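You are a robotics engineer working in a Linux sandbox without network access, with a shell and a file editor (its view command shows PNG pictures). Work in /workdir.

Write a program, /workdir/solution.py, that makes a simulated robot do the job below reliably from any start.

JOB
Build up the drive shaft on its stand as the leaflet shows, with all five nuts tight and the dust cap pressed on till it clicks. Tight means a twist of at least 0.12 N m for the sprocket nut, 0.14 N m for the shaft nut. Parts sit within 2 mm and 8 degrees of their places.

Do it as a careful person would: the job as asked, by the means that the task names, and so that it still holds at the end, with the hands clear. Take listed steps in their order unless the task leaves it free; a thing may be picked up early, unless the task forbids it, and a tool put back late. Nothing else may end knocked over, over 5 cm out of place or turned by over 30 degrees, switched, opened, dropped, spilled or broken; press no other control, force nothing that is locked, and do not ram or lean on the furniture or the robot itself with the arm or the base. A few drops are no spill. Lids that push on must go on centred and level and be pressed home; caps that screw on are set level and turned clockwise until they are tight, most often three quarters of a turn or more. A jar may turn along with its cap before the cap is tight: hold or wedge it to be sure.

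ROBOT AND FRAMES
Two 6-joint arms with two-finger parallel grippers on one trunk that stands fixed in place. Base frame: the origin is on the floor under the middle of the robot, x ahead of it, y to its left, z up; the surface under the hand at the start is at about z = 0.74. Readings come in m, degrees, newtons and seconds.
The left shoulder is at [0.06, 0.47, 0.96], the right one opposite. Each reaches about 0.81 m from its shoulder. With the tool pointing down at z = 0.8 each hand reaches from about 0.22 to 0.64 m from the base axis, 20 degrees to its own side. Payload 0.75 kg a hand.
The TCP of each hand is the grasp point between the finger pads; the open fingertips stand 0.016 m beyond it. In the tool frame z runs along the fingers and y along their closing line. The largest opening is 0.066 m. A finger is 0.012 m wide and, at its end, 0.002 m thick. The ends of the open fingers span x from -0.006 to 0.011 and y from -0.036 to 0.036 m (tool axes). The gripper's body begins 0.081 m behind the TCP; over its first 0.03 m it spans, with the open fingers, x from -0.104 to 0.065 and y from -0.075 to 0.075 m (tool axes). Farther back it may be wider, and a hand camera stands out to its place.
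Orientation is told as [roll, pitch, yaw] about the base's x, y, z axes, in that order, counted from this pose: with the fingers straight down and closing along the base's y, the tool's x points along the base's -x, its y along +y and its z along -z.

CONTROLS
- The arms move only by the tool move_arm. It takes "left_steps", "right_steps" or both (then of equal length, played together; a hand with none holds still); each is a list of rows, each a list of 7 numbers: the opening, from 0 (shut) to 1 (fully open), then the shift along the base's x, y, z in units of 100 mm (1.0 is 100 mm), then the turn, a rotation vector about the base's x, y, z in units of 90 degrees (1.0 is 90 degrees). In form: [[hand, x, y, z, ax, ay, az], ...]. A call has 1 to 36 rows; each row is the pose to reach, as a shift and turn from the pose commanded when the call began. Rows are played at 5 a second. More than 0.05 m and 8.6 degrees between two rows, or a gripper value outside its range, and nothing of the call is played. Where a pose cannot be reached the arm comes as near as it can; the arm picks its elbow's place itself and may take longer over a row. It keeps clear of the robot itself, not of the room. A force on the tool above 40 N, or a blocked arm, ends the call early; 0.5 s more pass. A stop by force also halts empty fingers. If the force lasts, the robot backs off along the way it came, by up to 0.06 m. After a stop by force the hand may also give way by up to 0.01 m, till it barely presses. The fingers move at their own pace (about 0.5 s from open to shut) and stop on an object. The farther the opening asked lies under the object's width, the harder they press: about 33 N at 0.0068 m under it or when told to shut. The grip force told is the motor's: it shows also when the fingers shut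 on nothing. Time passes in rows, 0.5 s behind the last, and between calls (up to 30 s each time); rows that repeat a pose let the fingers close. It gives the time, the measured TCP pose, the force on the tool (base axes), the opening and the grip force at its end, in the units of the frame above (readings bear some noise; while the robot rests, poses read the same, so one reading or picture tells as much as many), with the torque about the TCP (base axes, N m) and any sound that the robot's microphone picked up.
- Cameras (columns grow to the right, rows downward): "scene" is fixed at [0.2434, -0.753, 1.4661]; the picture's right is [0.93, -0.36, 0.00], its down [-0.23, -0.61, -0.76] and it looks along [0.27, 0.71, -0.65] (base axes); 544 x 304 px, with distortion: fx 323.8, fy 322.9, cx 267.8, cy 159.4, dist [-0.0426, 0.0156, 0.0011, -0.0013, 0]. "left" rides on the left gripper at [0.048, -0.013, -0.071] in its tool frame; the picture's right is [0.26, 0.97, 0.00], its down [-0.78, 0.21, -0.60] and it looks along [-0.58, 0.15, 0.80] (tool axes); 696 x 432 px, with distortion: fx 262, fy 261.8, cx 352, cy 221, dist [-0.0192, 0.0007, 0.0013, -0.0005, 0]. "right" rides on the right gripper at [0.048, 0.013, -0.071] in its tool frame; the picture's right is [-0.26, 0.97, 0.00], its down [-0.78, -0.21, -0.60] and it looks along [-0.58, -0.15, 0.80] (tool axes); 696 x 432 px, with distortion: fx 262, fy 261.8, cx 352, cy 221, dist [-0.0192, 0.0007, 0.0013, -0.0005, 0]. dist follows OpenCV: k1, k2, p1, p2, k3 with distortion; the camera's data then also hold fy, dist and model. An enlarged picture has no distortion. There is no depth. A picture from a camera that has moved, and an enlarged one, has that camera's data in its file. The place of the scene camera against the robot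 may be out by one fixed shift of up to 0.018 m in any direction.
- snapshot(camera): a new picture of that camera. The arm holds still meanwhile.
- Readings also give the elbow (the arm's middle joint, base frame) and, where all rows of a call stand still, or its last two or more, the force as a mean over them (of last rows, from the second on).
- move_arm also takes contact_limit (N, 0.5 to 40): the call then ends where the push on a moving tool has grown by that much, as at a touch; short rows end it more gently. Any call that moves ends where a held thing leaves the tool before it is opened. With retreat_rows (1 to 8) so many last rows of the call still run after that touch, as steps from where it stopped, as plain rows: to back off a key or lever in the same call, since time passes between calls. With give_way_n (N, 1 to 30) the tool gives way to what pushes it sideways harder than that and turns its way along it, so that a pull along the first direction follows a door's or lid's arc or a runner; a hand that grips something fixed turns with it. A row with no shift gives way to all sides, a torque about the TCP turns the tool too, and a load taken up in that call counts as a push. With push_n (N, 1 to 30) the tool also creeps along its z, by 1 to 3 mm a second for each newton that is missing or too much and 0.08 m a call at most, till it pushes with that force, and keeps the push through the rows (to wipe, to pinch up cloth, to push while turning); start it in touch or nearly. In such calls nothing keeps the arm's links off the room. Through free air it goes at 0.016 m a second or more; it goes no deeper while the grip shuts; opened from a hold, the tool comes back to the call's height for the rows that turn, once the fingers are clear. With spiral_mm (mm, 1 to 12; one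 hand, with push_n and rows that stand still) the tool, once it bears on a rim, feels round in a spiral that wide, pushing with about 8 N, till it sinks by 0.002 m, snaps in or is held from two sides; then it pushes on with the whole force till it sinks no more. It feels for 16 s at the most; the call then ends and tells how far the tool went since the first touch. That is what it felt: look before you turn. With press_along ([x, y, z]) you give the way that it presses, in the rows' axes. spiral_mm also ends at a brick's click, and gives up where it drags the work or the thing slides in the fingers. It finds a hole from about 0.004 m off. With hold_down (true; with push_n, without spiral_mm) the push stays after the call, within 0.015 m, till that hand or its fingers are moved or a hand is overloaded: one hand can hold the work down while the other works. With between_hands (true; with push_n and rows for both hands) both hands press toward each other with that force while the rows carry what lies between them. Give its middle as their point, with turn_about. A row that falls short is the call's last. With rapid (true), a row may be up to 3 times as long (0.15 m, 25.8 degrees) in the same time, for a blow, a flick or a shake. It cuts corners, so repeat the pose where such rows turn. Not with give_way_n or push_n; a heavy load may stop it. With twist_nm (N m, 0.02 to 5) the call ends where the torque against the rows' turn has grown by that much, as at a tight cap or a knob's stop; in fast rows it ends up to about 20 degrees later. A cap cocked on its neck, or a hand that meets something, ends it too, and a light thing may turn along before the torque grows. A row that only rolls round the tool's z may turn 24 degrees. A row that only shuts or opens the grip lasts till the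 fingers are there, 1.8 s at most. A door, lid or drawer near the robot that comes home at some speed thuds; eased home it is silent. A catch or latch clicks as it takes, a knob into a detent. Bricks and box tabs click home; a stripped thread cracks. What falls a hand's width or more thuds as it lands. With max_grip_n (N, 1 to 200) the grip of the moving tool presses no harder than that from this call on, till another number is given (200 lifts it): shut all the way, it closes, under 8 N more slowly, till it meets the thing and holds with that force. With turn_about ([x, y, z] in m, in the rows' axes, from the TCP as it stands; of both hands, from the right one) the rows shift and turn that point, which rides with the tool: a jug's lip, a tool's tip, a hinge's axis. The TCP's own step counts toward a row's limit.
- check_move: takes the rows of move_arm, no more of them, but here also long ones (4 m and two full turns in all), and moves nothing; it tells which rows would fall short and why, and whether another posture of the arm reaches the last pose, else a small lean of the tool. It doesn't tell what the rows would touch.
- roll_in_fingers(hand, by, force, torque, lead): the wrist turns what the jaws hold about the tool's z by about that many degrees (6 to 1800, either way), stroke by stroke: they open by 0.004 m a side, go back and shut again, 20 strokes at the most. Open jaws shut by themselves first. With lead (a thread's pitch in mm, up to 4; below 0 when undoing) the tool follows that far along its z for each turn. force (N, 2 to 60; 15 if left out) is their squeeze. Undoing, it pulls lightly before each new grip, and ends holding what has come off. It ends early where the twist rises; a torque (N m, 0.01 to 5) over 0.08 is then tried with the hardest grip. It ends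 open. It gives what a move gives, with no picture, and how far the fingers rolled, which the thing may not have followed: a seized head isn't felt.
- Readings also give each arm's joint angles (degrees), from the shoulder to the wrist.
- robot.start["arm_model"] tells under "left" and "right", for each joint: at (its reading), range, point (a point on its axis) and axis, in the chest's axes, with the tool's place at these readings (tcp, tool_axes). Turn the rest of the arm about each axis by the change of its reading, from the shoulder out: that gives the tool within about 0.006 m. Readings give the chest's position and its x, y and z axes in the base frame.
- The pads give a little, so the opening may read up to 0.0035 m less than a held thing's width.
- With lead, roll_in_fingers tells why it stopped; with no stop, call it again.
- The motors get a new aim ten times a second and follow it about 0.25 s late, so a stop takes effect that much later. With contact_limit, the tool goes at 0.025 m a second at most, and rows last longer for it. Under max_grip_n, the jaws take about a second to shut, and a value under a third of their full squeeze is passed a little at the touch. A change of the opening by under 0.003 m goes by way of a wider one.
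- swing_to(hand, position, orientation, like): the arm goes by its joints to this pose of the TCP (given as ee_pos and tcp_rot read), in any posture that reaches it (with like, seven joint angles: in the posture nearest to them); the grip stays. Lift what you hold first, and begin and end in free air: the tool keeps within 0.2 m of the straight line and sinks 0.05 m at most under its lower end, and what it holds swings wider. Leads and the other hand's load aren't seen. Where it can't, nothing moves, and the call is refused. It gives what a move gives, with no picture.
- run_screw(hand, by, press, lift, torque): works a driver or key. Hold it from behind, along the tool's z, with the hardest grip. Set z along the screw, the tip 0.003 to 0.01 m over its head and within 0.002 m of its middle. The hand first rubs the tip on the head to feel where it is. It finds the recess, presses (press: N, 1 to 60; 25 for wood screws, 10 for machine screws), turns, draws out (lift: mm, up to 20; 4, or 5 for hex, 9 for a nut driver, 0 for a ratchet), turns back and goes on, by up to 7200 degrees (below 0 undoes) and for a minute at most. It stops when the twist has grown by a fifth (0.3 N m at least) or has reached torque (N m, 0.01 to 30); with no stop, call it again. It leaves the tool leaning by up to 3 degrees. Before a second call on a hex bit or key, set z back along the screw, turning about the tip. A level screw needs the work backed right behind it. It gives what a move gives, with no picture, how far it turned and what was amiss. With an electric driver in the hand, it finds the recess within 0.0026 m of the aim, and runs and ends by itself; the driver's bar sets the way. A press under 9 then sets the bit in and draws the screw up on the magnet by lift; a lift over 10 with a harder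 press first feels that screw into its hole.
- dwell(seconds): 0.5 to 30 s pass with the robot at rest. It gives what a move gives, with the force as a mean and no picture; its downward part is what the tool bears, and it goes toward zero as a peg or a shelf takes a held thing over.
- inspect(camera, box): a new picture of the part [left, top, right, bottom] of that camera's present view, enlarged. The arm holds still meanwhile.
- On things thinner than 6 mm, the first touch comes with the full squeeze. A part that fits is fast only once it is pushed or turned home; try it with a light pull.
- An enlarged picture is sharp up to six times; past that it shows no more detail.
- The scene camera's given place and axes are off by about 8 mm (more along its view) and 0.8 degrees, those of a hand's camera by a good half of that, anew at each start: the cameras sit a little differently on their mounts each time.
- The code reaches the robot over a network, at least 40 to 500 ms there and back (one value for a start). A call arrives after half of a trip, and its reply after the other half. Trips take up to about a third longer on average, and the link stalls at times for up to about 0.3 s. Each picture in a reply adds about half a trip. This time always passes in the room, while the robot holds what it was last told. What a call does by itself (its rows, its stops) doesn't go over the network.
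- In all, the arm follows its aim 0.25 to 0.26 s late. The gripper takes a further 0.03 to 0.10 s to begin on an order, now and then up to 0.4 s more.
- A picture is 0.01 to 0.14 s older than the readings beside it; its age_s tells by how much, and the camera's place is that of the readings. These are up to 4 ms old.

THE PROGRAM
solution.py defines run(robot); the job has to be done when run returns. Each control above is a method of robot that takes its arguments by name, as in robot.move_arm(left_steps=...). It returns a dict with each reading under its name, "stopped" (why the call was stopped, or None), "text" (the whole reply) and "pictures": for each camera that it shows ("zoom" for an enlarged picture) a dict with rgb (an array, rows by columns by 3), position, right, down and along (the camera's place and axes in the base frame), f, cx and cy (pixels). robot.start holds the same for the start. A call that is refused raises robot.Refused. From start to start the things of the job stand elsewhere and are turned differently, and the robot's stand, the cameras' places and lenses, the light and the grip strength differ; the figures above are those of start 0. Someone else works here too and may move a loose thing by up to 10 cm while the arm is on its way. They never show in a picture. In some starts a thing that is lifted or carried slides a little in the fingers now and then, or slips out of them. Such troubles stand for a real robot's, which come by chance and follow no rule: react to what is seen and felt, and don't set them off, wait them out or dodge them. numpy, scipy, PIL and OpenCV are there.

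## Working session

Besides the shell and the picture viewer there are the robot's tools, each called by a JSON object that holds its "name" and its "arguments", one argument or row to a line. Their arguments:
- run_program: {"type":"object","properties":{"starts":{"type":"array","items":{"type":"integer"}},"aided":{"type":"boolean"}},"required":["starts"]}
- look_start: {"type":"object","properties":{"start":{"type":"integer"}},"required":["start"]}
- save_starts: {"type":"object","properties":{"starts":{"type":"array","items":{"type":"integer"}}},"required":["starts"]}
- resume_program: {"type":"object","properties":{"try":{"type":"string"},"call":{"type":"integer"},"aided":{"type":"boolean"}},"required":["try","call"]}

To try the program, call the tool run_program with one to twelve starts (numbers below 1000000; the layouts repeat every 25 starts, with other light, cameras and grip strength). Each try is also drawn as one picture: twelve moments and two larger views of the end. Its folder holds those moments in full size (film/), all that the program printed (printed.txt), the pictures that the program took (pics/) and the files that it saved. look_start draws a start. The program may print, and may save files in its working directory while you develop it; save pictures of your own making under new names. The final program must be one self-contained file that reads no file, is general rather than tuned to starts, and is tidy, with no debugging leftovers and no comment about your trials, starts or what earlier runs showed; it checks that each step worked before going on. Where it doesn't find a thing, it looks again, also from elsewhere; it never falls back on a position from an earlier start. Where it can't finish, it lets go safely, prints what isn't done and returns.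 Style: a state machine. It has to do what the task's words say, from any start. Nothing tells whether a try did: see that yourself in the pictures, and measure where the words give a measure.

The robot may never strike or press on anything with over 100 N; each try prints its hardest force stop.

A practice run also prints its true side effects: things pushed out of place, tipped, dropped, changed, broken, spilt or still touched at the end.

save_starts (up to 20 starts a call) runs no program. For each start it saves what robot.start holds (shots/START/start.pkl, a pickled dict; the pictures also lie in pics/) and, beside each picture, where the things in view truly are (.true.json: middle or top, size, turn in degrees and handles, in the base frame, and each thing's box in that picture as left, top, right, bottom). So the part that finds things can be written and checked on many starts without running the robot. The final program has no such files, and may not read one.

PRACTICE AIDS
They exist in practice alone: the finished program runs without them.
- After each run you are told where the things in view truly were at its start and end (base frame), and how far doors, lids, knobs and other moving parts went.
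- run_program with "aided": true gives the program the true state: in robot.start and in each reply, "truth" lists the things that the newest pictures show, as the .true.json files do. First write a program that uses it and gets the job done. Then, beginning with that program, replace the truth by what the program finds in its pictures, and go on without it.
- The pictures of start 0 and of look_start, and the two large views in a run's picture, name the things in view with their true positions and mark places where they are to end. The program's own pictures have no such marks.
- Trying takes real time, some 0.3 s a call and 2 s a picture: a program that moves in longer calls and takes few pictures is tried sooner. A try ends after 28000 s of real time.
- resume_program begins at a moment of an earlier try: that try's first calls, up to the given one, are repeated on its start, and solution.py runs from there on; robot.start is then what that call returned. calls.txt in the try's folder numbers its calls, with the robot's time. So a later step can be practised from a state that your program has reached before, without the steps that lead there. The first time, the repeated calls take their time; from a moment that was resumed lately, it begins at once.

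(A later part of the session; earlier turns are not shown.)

{"name": "run_program", "arguments": {
  "starts": [25,26,27,28,29,30,31,32,33,34,35,36],
  "aided": true
}}

```text
start 25: the program ran to its end; ended at 198 s after 97 calls; force stops 0; side effects: none; picture: runs/029_start25/film.png
truly, at the start (base frame, m): ball bearing middle [0.277, 0.015, 0.752], turned 47.0 degrees; short spacer middle [0.377, 0.263, 0.757], turned -17.0 degrees; red disc hub middle [0.377, -0.018, 0.762], turned 9.0 degrees; brake disc middle [0.543, 0.387, 0.756], turned 122.0 degrees; clamp plate middle [0.635, 0.153, 0.755], turned -107.0 degrees; long spacer middle [0.393, 0.385, 0.756], turned 50.0 degrees; ball bearing middle [0.285, 0.303, 0.755], turned -112.0 degrees; short spacer middle [0.434, 0.325, 0.757], turned 99.0 degrees; blue sprocket hub middle [0.55, -0.144, 0.762], turned -71.0 degrees; chain sprocket middle [0.629, -0.291, 0.758], turned 164.0 degrees; shaft washer middle [0.34, -0.159, 0.76], turned -99.0 degrees; sprocket nut middle [0.277, -0.254, 0.752], turned -132.0 degrees; sprocket nut middle [0.295, 0.082, 0.763], turned 171.0 degrees; sprocket nut middle [0.507, -0.248, 0.763], turned 159.0 degrees; sprocket nut middle [0.413, -0.396, 0.752], turned -13.0 degrees; shaft nut middle [0.386, 0.086, 0.756], turned 10.0 degrees
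truly, at the end (base frame, m): ball bearing middle [0.277, 0.015, 0.752], turned 47.0 degrees; short spacer middle [0.377, 0.263, 0.757], turned -17.0 degrees; red disc hub middle [0.377, -0.018, 0.762], turned 9.0 degrees; brake disc middle [0.543, 0.387, 0.756], turned 122.0 degrees; clamp plate middle [0.635, 0.153, 0.755], turned -107.0 degrees; long spacer middle [0.393, 0.385, 0.756], turned 50.0 degrees; ball bearing middle [0.285, 0.303, 0.755], turned -112.0 degrees; short spacer middle [0.434, 0.325, 0.757], turned 99.0 degrees; blue sprocket hub middle [0.55, -0.144, 0.762], turned -71.0 degrees; chain sprocket middle [0.629, -0.291, 0.758], turned 164.0 degrees; shaft washer middle [0.34, -0.159, 0.76], turned -99.0 degrees; sprocket nut middle [0.277, -0.254, 0.752], turned -132.0 degrees; sprocket nut middle [0.295, 0.082, 0.763], turned 171.0 degrees; sprocket nut middle [0.507, -0.248, 0.763], turned 159.0 degrees; sprocket nut middle [0.413, -0.396, 0.752], turned -13.0 degrees; shaft nut middle [0.386, 0.086, 0.756], turned 10.0 degrees
   [10] taken: 
   [10] > taken
   [23] taken: 
   [23] > taken
saved cal at call 34
16 things [7.53 4.99 0.  ]
saved survey at call 63

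start 26: the program ran to its end; ended at 198 s after 93 calls; force stops 0; side effects: none; picture: runs/029_start26/film.png
truly, at the start (base frame, m): ball bearing middle [0.644, 0.163, 0.752], turned 20.0 degrees; short spacer middle [0.638, 0.247, 0.752], turned -53.0 degrees; red disc hub middle [0.545, 0.261, 0.762], turned -66.0 degrees; brake disc middle [0.584, 0.44, 0.758], turned 42.0 degrees; clamp plate middle [0.282, 0.149, 0.754], turned -166.0 degrees; long spacer middle [0.319, 0.237, 0.762], turned 161.0 degrees; ball bearing middle [0.338, 0.345, 0.757], turned -149.0 degrees; short spacer middle [0.446, 0.25, 0.757], turned 123.0 degrees; blue sprocket hub middle [0.607, -0.052, 0.762], turned 102.0 degrees; chain sprocket middle [0.591, -0.239, 0.758], turned 54.0 degrees; shaft washer middle [0.34, -0.059, 0.76], turned -99.0 degrees; sprocket nut middle [0.641, 0.06, 0.752], turned 99.0 degrees; sprocket nut middle [0.379, 0.11, 0.763], turned -96.0 degrees; sprocket nut middle [0.447, -0.129, 0.763], turned -73.0 degrees; sprocket nut middle [0.389, 0.012, 0.763], turned 102.0 degrees; shaft nut middle [0.283, -0.149, 0.751], turned 35.0 degrees
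truly, at the end (base frame, m): ball bearing middle [0.644, 0.163, 0.752], turned 20.0 degrees; short spacer middle [0.638, 0.247, 0.752], turned -53.0 degrees; red disc hub middle [0.545, 0.261, 0.762], turned -66.0 degrees; brake disc middle [0.584, 0.44, 0.758], turned 42.0 degrees; clamp plate middle [0.282, 0.149, 0.754], turned -166.0 degrees; long spacer middle [0.319, 0.237, 0.762], turned 161.0 degrees; ball bearing middle [0.338, 0.345, 0.757], turned -149.0 degrees; short spacer middle [0.446, 0.25, 0.757], turned 123.0 degrees; blue sprocket hub middle [0.607, -0.052, 0.762], turned 102.0 degrees; chain sprocket middle [0.591, -0.239, 0.758], turned 54.0 degrees; shaft washer middle [0.34, -0.059, 0.76], turned -99.0 degrees; sprocket nut middle [0.641, 0.06, 0.752], turned 99.0 degrees; sprocket nut middle [0.379, 0.11, 0.763], turned -96.0 degrees; sprocket nut middle [0.447, -0.129, 0.763], turned -73.0 degrees; sprocket nut middle [0.389, 0.012, 0.763], turned 102.0 degrees; shaft nut middle [0.283, -0.149, 0.751], turned 35.0 degrees
   [10] taken: 
   [10] > taken
   [23] taken: 
   [23] > taken
saved cal at call 34
16 things [3.06 1.47 0.  ]
saved survey at call 63
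no take short spacer [0.64 0.25 0.75]
no take sprocket nut [0.64 0.06 0.75]

start 27: the program ran to its end; ended at 221 s after 100 calls; force stops 0; side effects: none; picture: runs/029_start27/film.png
truly, at the start (base frame, m): ball bearing middle [0.281, 0.154, 0.753], turned -143.0 degrees; short spacer middle [0.611, 0.065, 0.757], turned 123.0 degrees; red disc hub middle [0.59, 0.148, 0.762], turned 83.0 degrees; brake disc middle [0.547, 0.379, 0.757], turned 125.0 degrees; clamp plate middle [0.332, 0.284, 0.757], turned -93.0 degrees; long spacer middle [0.297, 0.343, 0.762], turned 65.0 degrees; ball bearing middle [0.374, 0.417, 0.746], turned 141.0 degrees; short spacer middle [0.268, -0.098, 0.746], turned 169.0 degrees; blue sprocket hub middle [0.44, -0.404, 0.751], turned 92.0 degrees; chain sprocket middle [0.614, -0.33, 0.758], turned -3.0 degrees; shaft washer middle [0.34, -0.159, 0.76], turned -99.0 degrees; sprocket nut middle [0.356, 0.168, 0.763], turned 82.0 degrees; sprocket nut middle [0.493, -0.302, 0.763], turned 141.0 degrees; sprocket nut middle [0.423, -0.314, 0.763], turned 128.0 degrees; sprocket nut middle [0.321, -0.327, 0.763], turned -95.0 degrees; shaft nut middle [0.592, -0.234, 0.756], turned -105.0 degrees
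truly, at the end (base frame, m): ball bearing middle [0.281, 0.154, 0.753], turned -143.0 degrees; short spacer middle [0.611, 0.065, 0.757], turned 123.0 degrees; red disc hub middle [0.59, 0.148, 0.762], turned 83.0 degrees; brake disc middle [0.547, 0.379, 0.757], turned 125.0 degrees; clamp plate middle [0.332, 0.284, 0.757], turned -93.0 degrees; long spacer middle [0.297, 0.343, 0.762], turned 65.0 degrees; ball bearing middle [0.374, 0.417, 0.746], turned 141.0 degrees; short spacer middle [0.268, -0.098, 0.746], turned 169.0 degrees; blue sprocket hub middle [0.44, -0.404, 0.751], turned 92.0 degrees; chain sprocket middle [0.614, -0.33, 0.758], turned -3.0 degrees; shaft washer middle [0.34, -0.159, 0.76], turned -99.0 degrees; sprocket nut middle [0.356, 0.168, 0.763], turned 82.0 degrees; sprocket nut middle [0.493, -0.302, 0.763], turned 141.0 degrees; sprocket nut middle [0.423, -0.314, 0.763], turned 128.0 degrees; sprocket nut middle [0.321, -0.327, 0.763], turned -95.0 degrees; shaft nut middle [0.592, -0.234, 0.756], turned -105.0 degrees
   [10] taken: 
   [10] > taken
   [23] taken: 
   [23] > taken
saved cal at call 34
16 things [ 0.55 -1.09  0.  ]
saved survey at call 63

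start 28: the program crashed; ended at 85 s after 47 calls; force stops 0; side effects: none; picture: runs/029_start28/film.png
truly, at the start (base frame, m): ball bearing middle [0.34, 0.106, 0.757], turned -123.0 degrees; short spacer middle [0.267, 0.177, 0.746], turned -111.0 degrees; red disc hub middle [0.424, 0.114, 0.762], turned 92.0 degrees; brake disc middle [0.564, 0.19, 0.758], turned -26.0 degrees; clamp plate middle [0.637, 0.013, 0.754], turned 74.0 degrees; long spacer middle [0.276, 0.066, 0.751], turned -83.0 degrees; ball bearing middle [0.391, 0.224, 0.757], turned 86.0 degrees; short spacer middle [0.341, 0.296, 0.757], turned -13.0 degrees; blue sprocket hub middle [0.308, -0.093, 0.762], turned 18.0 degrees; chain sprocket middle [0.571, -0.32, 0.758], turned 165.0 degrees; shaft washer middle [0.34, -0.209, 0.76], turned -99.0 degrees; sprocket nut middle [0.391, -0.421, 0.749], turned 85.0 degrees; sprocket nut middle [0.391, -0.273, 0.763], turned 64.0 degrees; sprocket nut middle [0.45, -0.354, 0.763], turned -30.0 degrees; sprocket nut middle [0.266, -0.369, 0.749], turned -2.0 degrees; shaft nut middle [0.265, -0.283, 0.745], turned 116.0 degrees
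truly, at the end (base frame, m): ball bearing middle [0.34, 0.106, 0.757], turned -123.0 degrees; short spacer middle [0.267, 0.177, 0.746], turned -111.0 degrees; red disc hub middle [0.424, 0.114, 0.762], turned 92.0 degrees; brake disc middle [0.564, 0.19, 0.758], turned -26.0 degrees; clamp plate middle [0.637, 0.013, 0.754], turned 74.0 degrees; long spacer middle [0.276, 0.066, 0.751], turned -83.0 degrees; ball bearing middle [0.391, 0.224, 0.757], turned 86.0 degrees; short spacer middle [0.341, 0.296, 0.757], turned -13.0 degrees; blue sprocket hub middle [0.308, -0.093, 0.762], turned 18.0 degrees; chain sprocket middle [0.571, -0.32, 0.758], turned 165.0 degrees; shaft washer middle [0.34, -0.209, 0.76], turned -99.0 degrees; sprocket nut middle [0.391, -0.421, 0.749], turned 85.0 degrees; sprocket nut middle [0.391, -0.273, 0.763], turned 64.0 degrees; sprocket nut middle [0.45, -0.354, 0.763], turned -30.0 degrees; sprocket nut middle [0.266, -0.369, 0.749], turned -2.0 degrees; shaft nut middle [0.265, -0.283, 0.745], turned 116.0 degrees
   [10] taken: 
   [10] > taken
   [23] taken: 
   [23] > taken
saved cal at call 34
   [47] the left upper arm leant on something, up to 32 N: 
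   [47] hardest press of base, trunk or arm so far: 32 N
   [47] stops so far: 1
   [47] > the left upper arm leant on something, up to 32 N
   [47] > hardest press of base, trunk or arm so far: 32 N
   [47] > stops so far: 1
   [47] stopped: stopped in row 4 (left hand): the arm was blocked (upper arm on something outside); the commanded pose is now the measured one
Traceback (most recent call last):
  File "solution.py", line 1768, in run
    survey(cell,table_spots(cell))
    ~~~~~~^^^^^^^^^^^^^^^^^^^^^^^^
  File "solution.py", line 1699, in survey
    cell.travel(arm, T, FULL_OPENING)
    ~~~~~~~~~~~^^^^^^^^^^^^^^^^^^^^^^
  File "solution.py", line 1329, in travel
    raise Trouble(f"the {arm.hand} arm was stopped on its way: {stopped}")
<run_path>.Trouble: the left arm was stopped on its way: stopped in row 4 (left hand): the arm was blocked (upper arm on something outside); the commanded pose is now the measured one

During handling of the above exception, another exception occurred:

Traceback (most recent call last):
  File "solution.py", line 1786, in run
    pickle.dump((log,things),open('log.pkl','wb'))
                     ^^^^^^
UnboundLocalError: cannot access local variable 'things' where it is not associated with a value

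start 29: the program ran to its end; ended at 218 s after 95 calls; force stops 0; side effects: none; picture: runs/029_start29/film.png
truly, at the start (base frame, m): ball bearing middle [0.425, 0.11, 0.757], turned 180.0 degrees; short spacer middle [0.384, -0.152, 0.757], turned -42.0 degrees; red disc hub middle [0.629, 0.172, 0.762], turned -169.0 degrees; brake disc middle [0.599, 0.306, 0.758], turned -24.0 degrees; clamp plate middle [0.634, -0.081, 0.755], turned -114.0 degrees; long spacer middle [0.413, 0.341, 0.753], turned 178.0 degrees; ball bearing middle [0.282, 0.27, 0.754], turned -94.0 degrees; short spacer middle [0.334, -0.035, 0.757], turned 72.0 degrees; blue sprocket hub middle [0.536, -0.21, 0.762], turned -172.0 degrees; chain sprocket middle [0.522, -0.373, 0.758], turned -29.0 degrees; shaft washer middle [0.34, -0.209, 0.76], turned -99.0 degrees; sprocket nut middle [0.336, -0.136, 0.763], turned 94.0 degrees; sprocket nut middle [0.488, 0.062, 0.763], turned 174.0 degrees; sprocket nut middle [0.277, -0.052, 0.752], turned 140.0 degrees; sprocket nut middle [0.275, -0.148, 0.752], turned -73.0 degrees; shaft nut middle [0.279, -0.186, 0.745], turned 117.0 degrees
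truly, at the end (base frame, m): ball bearing middle [0.425, 0.11, 0.757], turned 180.0 degrees; short spacer middle [0.4, -0.206, 0.757], turned -41.0 degrees; red disc hub middle [0.629, 0.172, 0.762], turned -169.0 degrees; brake disc middle [0.599, 0.306, 0.758], turned -24.0 degrees; clamp plate middle [0.634, -0.081, 0.755], turned -114.0 degrees; long spacer middle [0.413, 0.341, 0.753], turned 178.0 degrees; ball bearing middle [0.282, 0.27, 0.754], turned -94.0 degrees; short spacer middle [0.334, -0.035, 0.757], turned 72.0 degrees; blue sprocket hub middle [0.536, -0.21, 0.762], turned -172.0 degrees; chain sprocket middle [0.522, -0.373, 0.758], turned -29.0 degrees; shaft washer middle [0.34, -0.209, 0.76], turned -99.0 degrees; sprocket nut middle [0.336, -0.136, 0.763], turned 94.0 degrees; sprocket nut middle [0.488, 0.062, 0.763], turned 174.0 degrees; sprocket nut middle [0.277, -0.052, 0.752], turned 140.0 degrees; sprocket nut middle [0.275, -0.148, 0.752], turned -73.0 degrees; shaft nut middle [0.279, -0.186, 0.745], turned 117.0 degrees
   [10] taken: 
   [10] > taken
   [23] taken: 
   [23] > taken
saved cal at call 34
16 things [0.45 0.26 0.  ]
saved survey at call 63
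no take clamp plate [ 0.63 -0.08  0.76]
no take shaft nut [ 0.28 -0.18  0.74]
moved short spacer [0.384, -0.152, 0.757] [([0.4, -0.206, 0.757], 0), ([0.334, -0.035, 0.757], 0)] 92

start 30: the program ran to its end; ended at 199 s after 95 calls; force stops 0; side effects: none; picture: runs/029_start30/film.png
truly, at the start (base frame, m): ball bearing middle [0.274, 0.183, 0.752], turned 79.0 degrees; short spacer middle [0.394, 0.369, 0.757], turned -158.0 degrees; red disc hub middle [0.638, 0.035, 0.76], turned -67.0 degrees; brake disc middle [0.562, 0.317, 0.758], turned 157.0 degrees; clamp plate middle [0.379, 0.075, 0.757], turned 26.0 degrees; long spacer middle [0.366, 0.159, 0.762], turned 150.0 degrees; ball bearing middle [0.312, 0.292, 0.757], turned -159.0 degrees; short spacer middle [0.478, 0.172, 0.757], turned 85.0 degrees; blue sprocket hub middle [0.55, -0.144, 0.762], turned -71.0 degrees; chain sprocket middle [0.599, -0.313, 0.758], turned -166.0 degrees; shaft washer middle [0.34, -0.159, 0.76], turned -99.0 degrees; sprocket nut middle [0.298, -0.022, 0.763], turned 148.0 degrees; sprocket nut middle [0.654, -0.078, 0.749], turned 174.0 degrees; sprocket nut middle [0.342, -0.373, 0.752], turned -84.0 degrees; sprocket nut middle [0.436, -0.226, 0.763], turned -178.0 degrees; shaft nut middle [0.394, -0.281, 0.756], turned -172.0 degrees
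truly, at the end (base frame, m): ball bearing middle [0.274, 0.183, 0.752], turned 79.0 degrees; short spacer middle [0.394, 0.369, 0.757], turned -158.0 degrees; red disc hub middle [0.638, 0.035, 0.76], turned -67.0 degrees; brake disc middle [0.562, 0.317, 0.758], turned 157.0 degrees; clamp plate middle [0.379, 0.075, 0.757], turned 26.0 degrees; long spacer middle [0.366, 0.159, 0.762], turned 150.0 degrees; ball bearing middle [0.357, 0.236, 0.757], turned -159.0 degrees; short spacer middle [0.478, 0.172, 0.757], turned 85.0 degrees; blue sprocket hub middle [0.55, -0.144, 0.762], turned -71.0 degrees; chain sprocket middle [0.599, -0.313, 0.758], turned -166.0 degrees; shaft washer middle [0.34, -0.159, 0.76], turned -99.0 degrees; sprocket nut middle [0.3, -0.023, 0.763], turned 160.0 degrees; sprocket nut middle [0.654, -0.078, 0.749], turned 174.0 degrees; sprocket nut middle [0.342, -0.373, 0.752], turned -84.0 degrees; sprocket nut middle [0.436, -0.226, 0.763], turned -178.0 degrees; shaft nut middle [0.394, -0.281, 0.756], turned -172.0 degrees
   [10] taken: 
   [10] > taken
   [23] taken: 
   [23] > taken
saved cal at call 34
16 things [1.79 3.13 0.  ]
saved survey at call 61
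no take red disc hub [0.64 0.04 0.76]
no take sprocket nut [ 0.66 -0.07  0.75]
moved ball bearing [0.312, 0.292, 0.757] [([0.274, 0.183, 0.752], 19), ([0.325, 0.275, 0.757], 0)] 73

start 31: the program ran to its end; ended at 235 s after 101 calls; force stops 0; side effects: none; picture: runs/029_start31/film.png
truly, at the start (base frame, m): ball bearing middle [0.372, 0.174, 0.757], turned -96.0 degrees; short spacer middle [0.31, 0.296, 0.757], turned -169.0 degrees; red disc hub middle [0.645, 0.099, 0.759], turned 119.0 degrees; brake disc middle [0.566, 0.321, 0.758], turned 178.0 degrees; clamp plate middle [0.335, -0.083, 0.757], turned -60.0 degrees; long spacer middle [0.268, 0.133, 0.751], turned 127.0 degrees; ball bearing middle [0.376, 0.349, 0.757], turned -86.0 degrees; short spacer middle [0.28, 0.181, 0.752], turned 96.0 degrees; blue sprocket hub middle [0.557, -0.175, 0.762], turned 119.0 degrees; chain sprocket middle [0.543, -0.345, 0.758], turned 8.0 degrees; shaft washer middle [0.34, -0.159, 0.76], turned -99.0 degrees; sprocket nut middle [0.366, -0.312, 0.763], turned -115.0 degrees; sprocket nut middle [0.464, -0.151, 0.763], turned -172.0 degrees; sprocket nut middle [0.393, -0.389, 0.752], turned -50.0 degrees; sprocket nut middle [0.312, -0.307, 0.763], turned -174.0 degrees; shaft nut middle [0.299, -0.003, 0.756], turned -98.0 degrees
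truly, at the end (base frame, m): ball bearing middle [0.372, 0.174, 0.757], turned -96.0 degrees; short spacer middle [0.31, 0.296, 0.757], turned -169.0 degrees; red disc hub middle [0.645, 0.099, 0.759], turned 119.0 degrees; brake disc middle [0.566, 0.321, 0.758], turned 178.0 degrees; clamp plate middle [0.335, -0.083, 0.757], turned -60.0 degrees; long spacer middle [0.268, 0.133, 0.751], turned 127.0 degrees; ball bearing middle [0.376, 0.349, 0.757], turned -86.0 degrees; short spacer middle [0.28, 0.181, 0.752], turned 96.0 degrees; blue sprocket hub middle [0.557, -0.175, 0.762], turned 119.0 degrees; chain sprocket middle [0.543, -0.345, 0.758], turned 8.0 degrees; shaft washer middle [0.34, -0.159, 0.76], turned -99.0 degrees; sprocket nut middle [0.366, -0.312, 0.763], turned -115.0 degrees; sprocket nut middle [0.464, -0.151, 0.763], turned -172.0 degrees; sprocket nut middle [0.393, -0.389, 0.752], turned -50.0 degrees; sprocket nut middle [0.312, -0.307, 0.763], turned -174.0 degrees; shaft nut middle [0.299, -0.003, 0.756], turned -98.0 degrees
   [10] taken: 
   [10] > taken
   [23] taken: 
   [23] > taken
saved cal at call 34
16 things [ 1.35 -1.79  0.  ]
saved survey at call 63

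start 32: the program ran to its end; ended at 176 s after 97 calls; force stops 0; side effects: none; picture: runs/029_start32/film.png
truly, at the start (base frame, m): ball bearing middle [0.328, 0.249, 0.753], turned -162.0 degrees; short spacer middle [0.316, 0.089, 0.746], turned -57.0 degrees; red disc hub middle [0.404, 0.376, 0.762], turned -116.0 degrees; brake disc middle [0.669, 0.394, 0.758], turned -92.0 degrees; clamp plate middle [0.461, 0.278, 0.757], turned -140.0 degrees; long spacer middle [0.71, 0.238, 0.752], turned 82.0 degrees; ball bearing middle [0.572, 0.41, 0.757], turned 97.0 degrees; short spacer middle [0.398, 0.202, 0.757], turned -44.0 degrees; blue sprocket hub middle [0.6, -0.094, 0.762], turned -71.0 degrees; chain sprocket middle [0.535, -0.341, 0.754], turned -159.0 degrees; shaft washer middle [0.39, -0.109, 0.76], turned -99.0 degrees; sprocket nut middle [0.348, -0.212, 0.763], turned 8.0 degrees; sprocket nut middle [0.324, -0.092, 0.752], turned -127.0 degrees; sprocket nut middle [0.464, -0.002, 0.763], turned 166.0 degrees; sprocket nut middle [0.5, -0.039, 0.763], turned 66.0 degrees; shaft nut middle [0.349, -0.019, 0.756], turned -80.0 degrees
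truly, at the end (base frame, m): ball bearing middle [0.328, 0.249, 0.753], turned -162.0 degrees; short spacer middle [0.316, 0.089, 0.746], turned -57.0 degrees; red disc hub middle [0.404, 0.376, 0.762], turned -116.0 degrees; brake disc middle [0.669, 0.394, 0.758], turned -92.0 degrees; clamp plate middle [0.461, 0.278, 0.757], turned -140.0 degrees; long spacer middle [0.71, 0.238, 0.752], turned 82.0 degrees; ball bearing middle [0.572, 0.41, 0.757], turned 97.0 degrees; short spacer middle [0.398, 0.202, 0.757], turned -44.0 degrees; blue sprocket hub middle [0.6, -0.094, 0.762], turned -71.0 degrees; chain sprocket middle [0.535, -0.341, 0.754], turned -159.0 degrees; shaft washer middle [0.39, -0.109, 0.76], turned -99.0 degrees; sprocket nut middle [0.348, -0.212, 0.763], turned 8.0 degrees; sprocket nut middle [0.324, -0.092, 0.752], turned -127.0 degrees; sprocket nut middle [0.464, -0.002, 0.763], turned 166.0 degrees; sprocket nut middle [0.5, -0.039, 0.763], turned 66.0 degrees; shaft nut middle [0.349, -0.019, 0.756], turned -80.0 degrees
   [10] taken: 
   [10] > taken
   [23] taken: 
   [23] > taken
saved cal at call 34
16 things [-1.1   3.83  0.  ]
saved survey at call 63

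start 33: the program ran to its end; ended at 206 s after 96 calls; force stops 0; side effects: none; picture: runs/029_start33/film.png
truly, at the start (base frame, m): ball bearing middle [0.322, 0.235, 0.752], turned -99.0 degrees; short spacer middle [0.42, 0.013, 0.757], turned -162.0 degrees; red disc hub middle [0.673, 0.264, 0.762], turned -174.0 degrees; brake disc middle [0.625, 0.446, 0.758], turned 112.0 degrees; clamp plate middle [0.479, 0.418, 0.757], turned 75.0 degrees; long spacer middle [0.397, 0.485, 0.756], turned 113.0 degrees; ball bearing middle [0.405, 0.398, 0.757], turned -95.0 degrees; short spacer middle [0.644, 0.148, 0.757], turned 55.0 degrees; blue sprocket hub middle [0.6, -0.044, 0.762], turned -71.0 degrees; chain sprocket middle [0.561, -0.239, 0.758], turned 110.0 degrees; shaft washer middle [0.39, -0.059, 0.76], turned -99.0 degrees; sprocket nut middle [0.572, 0.247, 0.763], turned 22.0 degrees; sprocket nut middle [0.322, 0.0, 0.752], turned -172.0 degrees; sprocket nut middle [0.417, 0.083, 0.763], turned -102.0 degrees; sprocket nut middle [0.409, -0.203, 0.763], turned -126.0 degrees; shaft nut middle [0.465, 0.151, 0.756], turned -17.0 degrees
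truly, at the end (base frame, m): ball bearing middle [0.322, 0.235, 0.752], turned -99.0 degrees; short spacer middle [0.42, 0.013, 0.757], turned -162.0 degrees; red disc hub middle [0.673, 0.264, 0.762], turned -174.0 degrees; brake disc middle [0.625, 0.446, 0.758], turned 113.0 degrees; clamp plate middle [0.479, 0.418, 0.757], turned 75.0 degrees; long spacer middle [0.397, 0.485, 0.756], turned 113.0 degrees; ball bearing middle [0.405, 0.398, 0.757], turned -95.0 degrees; short spacer middle [0.644, 0.148, 0.757], turned 55.0 degrees; blue sprocket hub middle [0.6, -0.044, 0.762], turned -71.0 degrees; chain sprocket middle [0.563, -0.152, 0.758], turned 109.0 degrees; shaft washer middle [0.39, -0.059, 0.76], turned -99.0 degrees; sprocket nut middle [0.572, 0.247, 0.763], turned 22.0 degrees; sprocket nut middle [0.322, 0.0, 0.752], turned -172.0 degrees; sprocket nut middle [0.417, 0.083, 0.763], turned -102.0 degrees; sprocket nut middle [0.409, -0.203, 0.763], turned -126.0 degrees; shaft nut middle [0.465, 0.151, 0.756], turned -17.0 degrees
   [10] taken: 
   [10] > taken
   [23] taken: 
   [23] > taken
saved cal at call 34
16 things [ 2.94 -4.64  0.  ]
saved survey at call 61
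moved chain sprocket [0.561, -0.239, 0.758] [([0.563, -0.152, 0.758], 0)] 90

start 34: the program ran to its end; ended at 211 s after 99 calls; force stops 0; side effects: none; picture: runs/029_start34/film.png
truly, at the start (base frame, m): ball bearing middle [0.277, 0.164, 0.752], turned 3.0 degrees; short spacer middle [0.342, 0.175, 0.757], turned -144.0 degrees; red disc hub middle [0.459, 0.155, 0.762], turned -177.0 degrees; brake disc middle [0.589, 0.362, 0.758], turned -130.0 degrees; clamp plate middle [0.425, 0.272, 0.757], turned 41.0 degrees; long spacer middle [0.606, 0.048, 0.762], turned -78.0 degrees; ball bearing middle [0.369, 0.37, 0.757], turned -116.0 degrees; blue sprocket hub middle [0.643, -0.072, 0.76], turned -98.0 degrees; chain sprocket middle [0.626, -0.301, 0.758], turned 6.0 degrees; shaft washer middle [0.34, -0.159, 0.76], turned -99.0 degrees; sprocket nut middle [0.41, -0.383, 0.752], turned -163.0 degrees; sprocket nut middle [0.412, -0.031, 0.763], turned -158.0 degrees; sprocket nut middle [0.409, -0.275, 0.763], turned -99.0 degrees; sprocket nut middle [0.32, -0.36, 0.752], turned -145.0 degrees; shaft nut middle [0.335, -0.099, 0.756], turned -26.0 degrees; dust cap middle [0.321, -0.023, 0.762], turned -119.0 degrees
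truly, at the end (base frame, m): ball bearing middle [0.277, 0.164, 0.752], turned 3.0 degrees; short spacer middle [0.342, 0.175, 0.757], turned -144.0 degrees; red disc hub middle [0.459, 0.155, 0.762], turned -177.0 degrees; brake disc middle [0.589, 0.362, 0.758], turned -130.0 degrees; clamp plate middle [0.425, 0.272, 0.757], turned 41.0 degrees; long spacer middle [0.606, 0.048, 0.762], turned -78.0 degrees; ball bearing middle [0.369, 0.37, 0.757], turned -116.0 degrees; short spacer middle [0.291, 0.075, 0.757], turned 98.0 degrees; blue sprocket hub middle [0.643, -0.072, 0.76], turned -98.0 degrees; chain sprocket middle [0.626, -0.301, 0.758], turned 6.0 degrees; shaft washer middle [0.34, -0.159, 0.76], turned -99.0 degrees; sprocket nut middle [0.41, -0.383, 0.752], turned -163.0 degrees; sprocket nut middle [0.412, -0.031, 0.763], turned -158.0 degrees; sprocket nut middle [0.409, -0.275, 0.763], turned -99.0 degrees; sprocket nut middle [0.32, -0.36, 0.752], turned -145.0 degrees; shaft nut middle [0.335, -0.099, 0.756], turned -26.0 degrees
   [10] taken: 
   [10] > taken
   [23] taken: 
   [23] > taken
saved cal at call 34
17 things [2.04 2.33 0.  ]
saved survey at call 63
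no take blue sprocket hub [ 0.65 -0.07  0.76]
moved dust cap [0.321, -0.023, 0.762] [] 68

start 35: the program ran to its end; ended at 177 s after 97 calls; force stops 0; side effects: none; picture: runs/029_start35/film.png
truly, at the start (base frame, m): ball bearing middle [0.296, 0.258, 0.757], turned 98.0 degrees; short spacer middle [0.326, 0.311, 0.757], turned 13.0 degrees; red disc hub middle [0.54, 0.238, 0.762], turned -126.0 degrees; brake disc middle [0.551, 0.39, 0.756], turned -174.0 degrees; clamp plate middle [0.443, 0.209, 0.757], turned 151.0 degrees; long spacer middle [0.261, 0.076, 0.752], turned 97.0 degrees; ball bearing middle [0.391, 0.293, 0.757], turned -139.0 degrees; short spacer middle [0.429, 0.368, 0.757], turned 81.0 degrees; blue sprocket hub middle [0.314, -0.348, 0.762], turned 56.0 degrees; chain sprocket middle [0.613, -0.326, 0.758], turned -118.0 degrees; shaft washer middle [0.34, -0.159, 0.76], turned -99.0 degrees; sprocket nut middle [0.297, -0.073, 0.763], turned 124.0 degrees; sprocket nut middle [0.302, -0.03, 0.763], turned 91.0 degrees; sprocket nut middle [0.408, -0.091, 0.763], turned -93.0 degrees; sprocket nut middle [0.36, -0.103, 0.763], turned 151.0 degrees; shaft nut middle [0.415, -0.393, 0.745], turned 161.0 degrees
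truly, at the end (base frame, m): ball bearing middle [0.296, 0.258, 0.757], turned 98.0 degrees; short spacer middle [0.326, 0.311, 0.757], turned 13.0 degrees; red disc hub middle [0.54, 0.238, 0.762], turned -126.0 degrees; brake disc middle [0.551, 0.39, 0.756], turned -174.0 degrees; clamp plate middle [0.443, 0.209, 0.757], turned 151.0 degrees; long spacer middle [0.261, 0.076, 0.752], turned 97.0 degrees; ball bearing middle [0.391, 0.293, 0.757], turned -139.0 degrees; short spacer middle [0.429, 0.368, 0.757], turned 81.0 degrees; blue sprocket hub middle [0.314, -0.348, 0.762], turned 56.0 degrees; chain sprocket middle [0.613, -0.326, 0.758], turned -118.0 degrees; shaft washer middle [0.34, -0.159, 0.76], turned -99.0 degrees; sprocket nut middle [0.297, -0.073, 0.763], turned 124.0 degrees; sprocket nut middle [0.302, -0.03, 0.763], turned 91.0 degrees; sprocket nut middle [0.408, -0.091, 0.763], turned -93.0 degrees; sprocket nut middle [0.36, -0.103, 0.763], turned 151.0 degrees; shaft nut middle [0.415, -0.393, 0.745], turned 161.0 degrees
   [10] taken: 
   [10] > taken
   [23] taken: 
   [23] > taken
saved cal at call 34
16 things [ 0.99 -1.86  0.  ]
saved survey at call 63

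start 36: the program ran to its end; ended at 215 s after 98 calls; force stops 0; side effects: none; picture: runs/029_start36/film.png
truly, at the start (base frame, m): ball bearing middle [0.322, 0.34, 0.757], turned 123.0 degrees; short spacer middle [0.282, -0.062, 0.752], turned -167.0 degrees; red disc hub middle [0.639, 0.072, 0.76], turned -7.0 degrees; brake disc middle [0.561, 0.325, 0.758], turned -170.0 degrees; clamp plate middle [0.386, -0.071, 0.757], turned -75.0 degrees; long spacer middle [0.396, 0.144, 0.762], turned -32.0 degrees; ball bearing middle [0.436, 0.407, 0.746], turned -139.0 degrees; short spacer middle [0.388, 0.298, 0.757], turned 62.0 degrees; blue sprocket hub middle [0.603, -0.137, 0.762], turned -79.0 degrees; chain sprocket middle [0.546, -0.365, 0.756], turned 13.0 degrees; shaft washer middle [0.34, -0.159, 0.76], turned -99.0 degrees; sprocket nut middle [0.417, -0.221, 0.763], turned 23.0 degrees; sprocket nut middle [0.418, -0.381, 0.752], turned 154.0 degrees; sprocket nut middle [0.297, -0.235, 0.763], turned -109.0 degrees; sprocket nut middle [0.413, -0.267, 0.763], turned -49.0 degrees; shaft nut middle [0.395, 0.062, 0.756], turned 178.0 degrees
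truly, at the end (base frame, m): ball bearing middle [0.322, 0.34, 0.757], turned 123.0 degrees; short spacer middle [0.282, -0.062, 0.752], turned -167.0 degrees; red disc hub middle [0.639, 0.072, 0.76], turned -7.0 degrees; brake disc middle [0.561, 0.325, 0.758], turned -170.0 degrees; clamp plate middle [0.386, -0.071, 0.757], turned -75.0 degrees; long spacer middle [0.4, 0.208, 0.762], turned -26.0 degrees; ball bearing middle [0.436, 0.407, 0.746], turned -139.0 degrees; short spacer middle [0.388, 0.298, 0.757], turned 62.0 degrees; blue sprocket hub middle [0.603, -0.137, 0.762], turned -79.0 degrees; chain sprocket middle [0.546, -0.365, 0.756], turned 13.0 degrees; shaft washer middle [0.34, -0.159, 0.76], turned -99.0 degrees; sprocket nut middle [0.417, -0.221, 0.763], turned 23.0 degrees; sprocket nut middle [0.418, -0.381, 0.752], turned 154.0 degrees; sprocket nut middle [0.297, -0.235, 0.763], turned -109.0 degrees; sprocket nut middle [0.413, -0.267, 0.763], turned -49.0 degrees; shaft nut middle [0.395, 0.062, 0.756], turned 178.0 degrees
   [10] taken: 
   [10] > taken
   [23] taken: 
   [23] > taken
saved cal at call 34
16 things [11.77  1.16  0.  ]
saved survey at call 63
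no take red disc hub [0.65 0.07 0.76]
moved long spacer [0.396, 0.144, 0.762] [([0.4, 0.208, 0.762], 0)] 98
```

```bash
cd /workdir; ls; wc -l src/*.py dev/*.py
```

```text
__pycache__
dev
mont.py
pics
runs
shots
solution.py
src
start0
   101 src/a_geom.py
   174 src/b_model.py
   137 src/c_parts.py
   233 src/d_fit.py
   104 src/e_kin.py
   246 src/f_arm.py
    89 src/g_stand.py
   151 src/h_space.py
   132 src/i_cell.py
   224 src/j_plan.py
    55 src/k_hands.py
    55 src/l_survey.py
    36 dev/base0.py
    45 dev/calib.py
    14 dev/crop.py
    37 dev/gcal.py
    45 dev/lab.py
    26 dev/m7.py
    15 dev/plot.py
    19 dev/t1.py
    32 dev/t9.py
    39 dev/tools.py
    13 dev/truthparts.py
    26 dev/x1.py
    24 dev/x10.py
    28 dev/x11.py
    53 dev/x12.py
    36 dev/x13.py
    37 dev/x14.py
    40 dev/x15.py
    27 dev/x16.py
    34 dev/x2.py
    18 dev/x3.py
    25 dev/x4.py
    22 dev/x5.py
     6 dev/x6.py
    22 dev/x7.py
     6 dev/x8.py
    16 dev/x9.py
  2442 total
```

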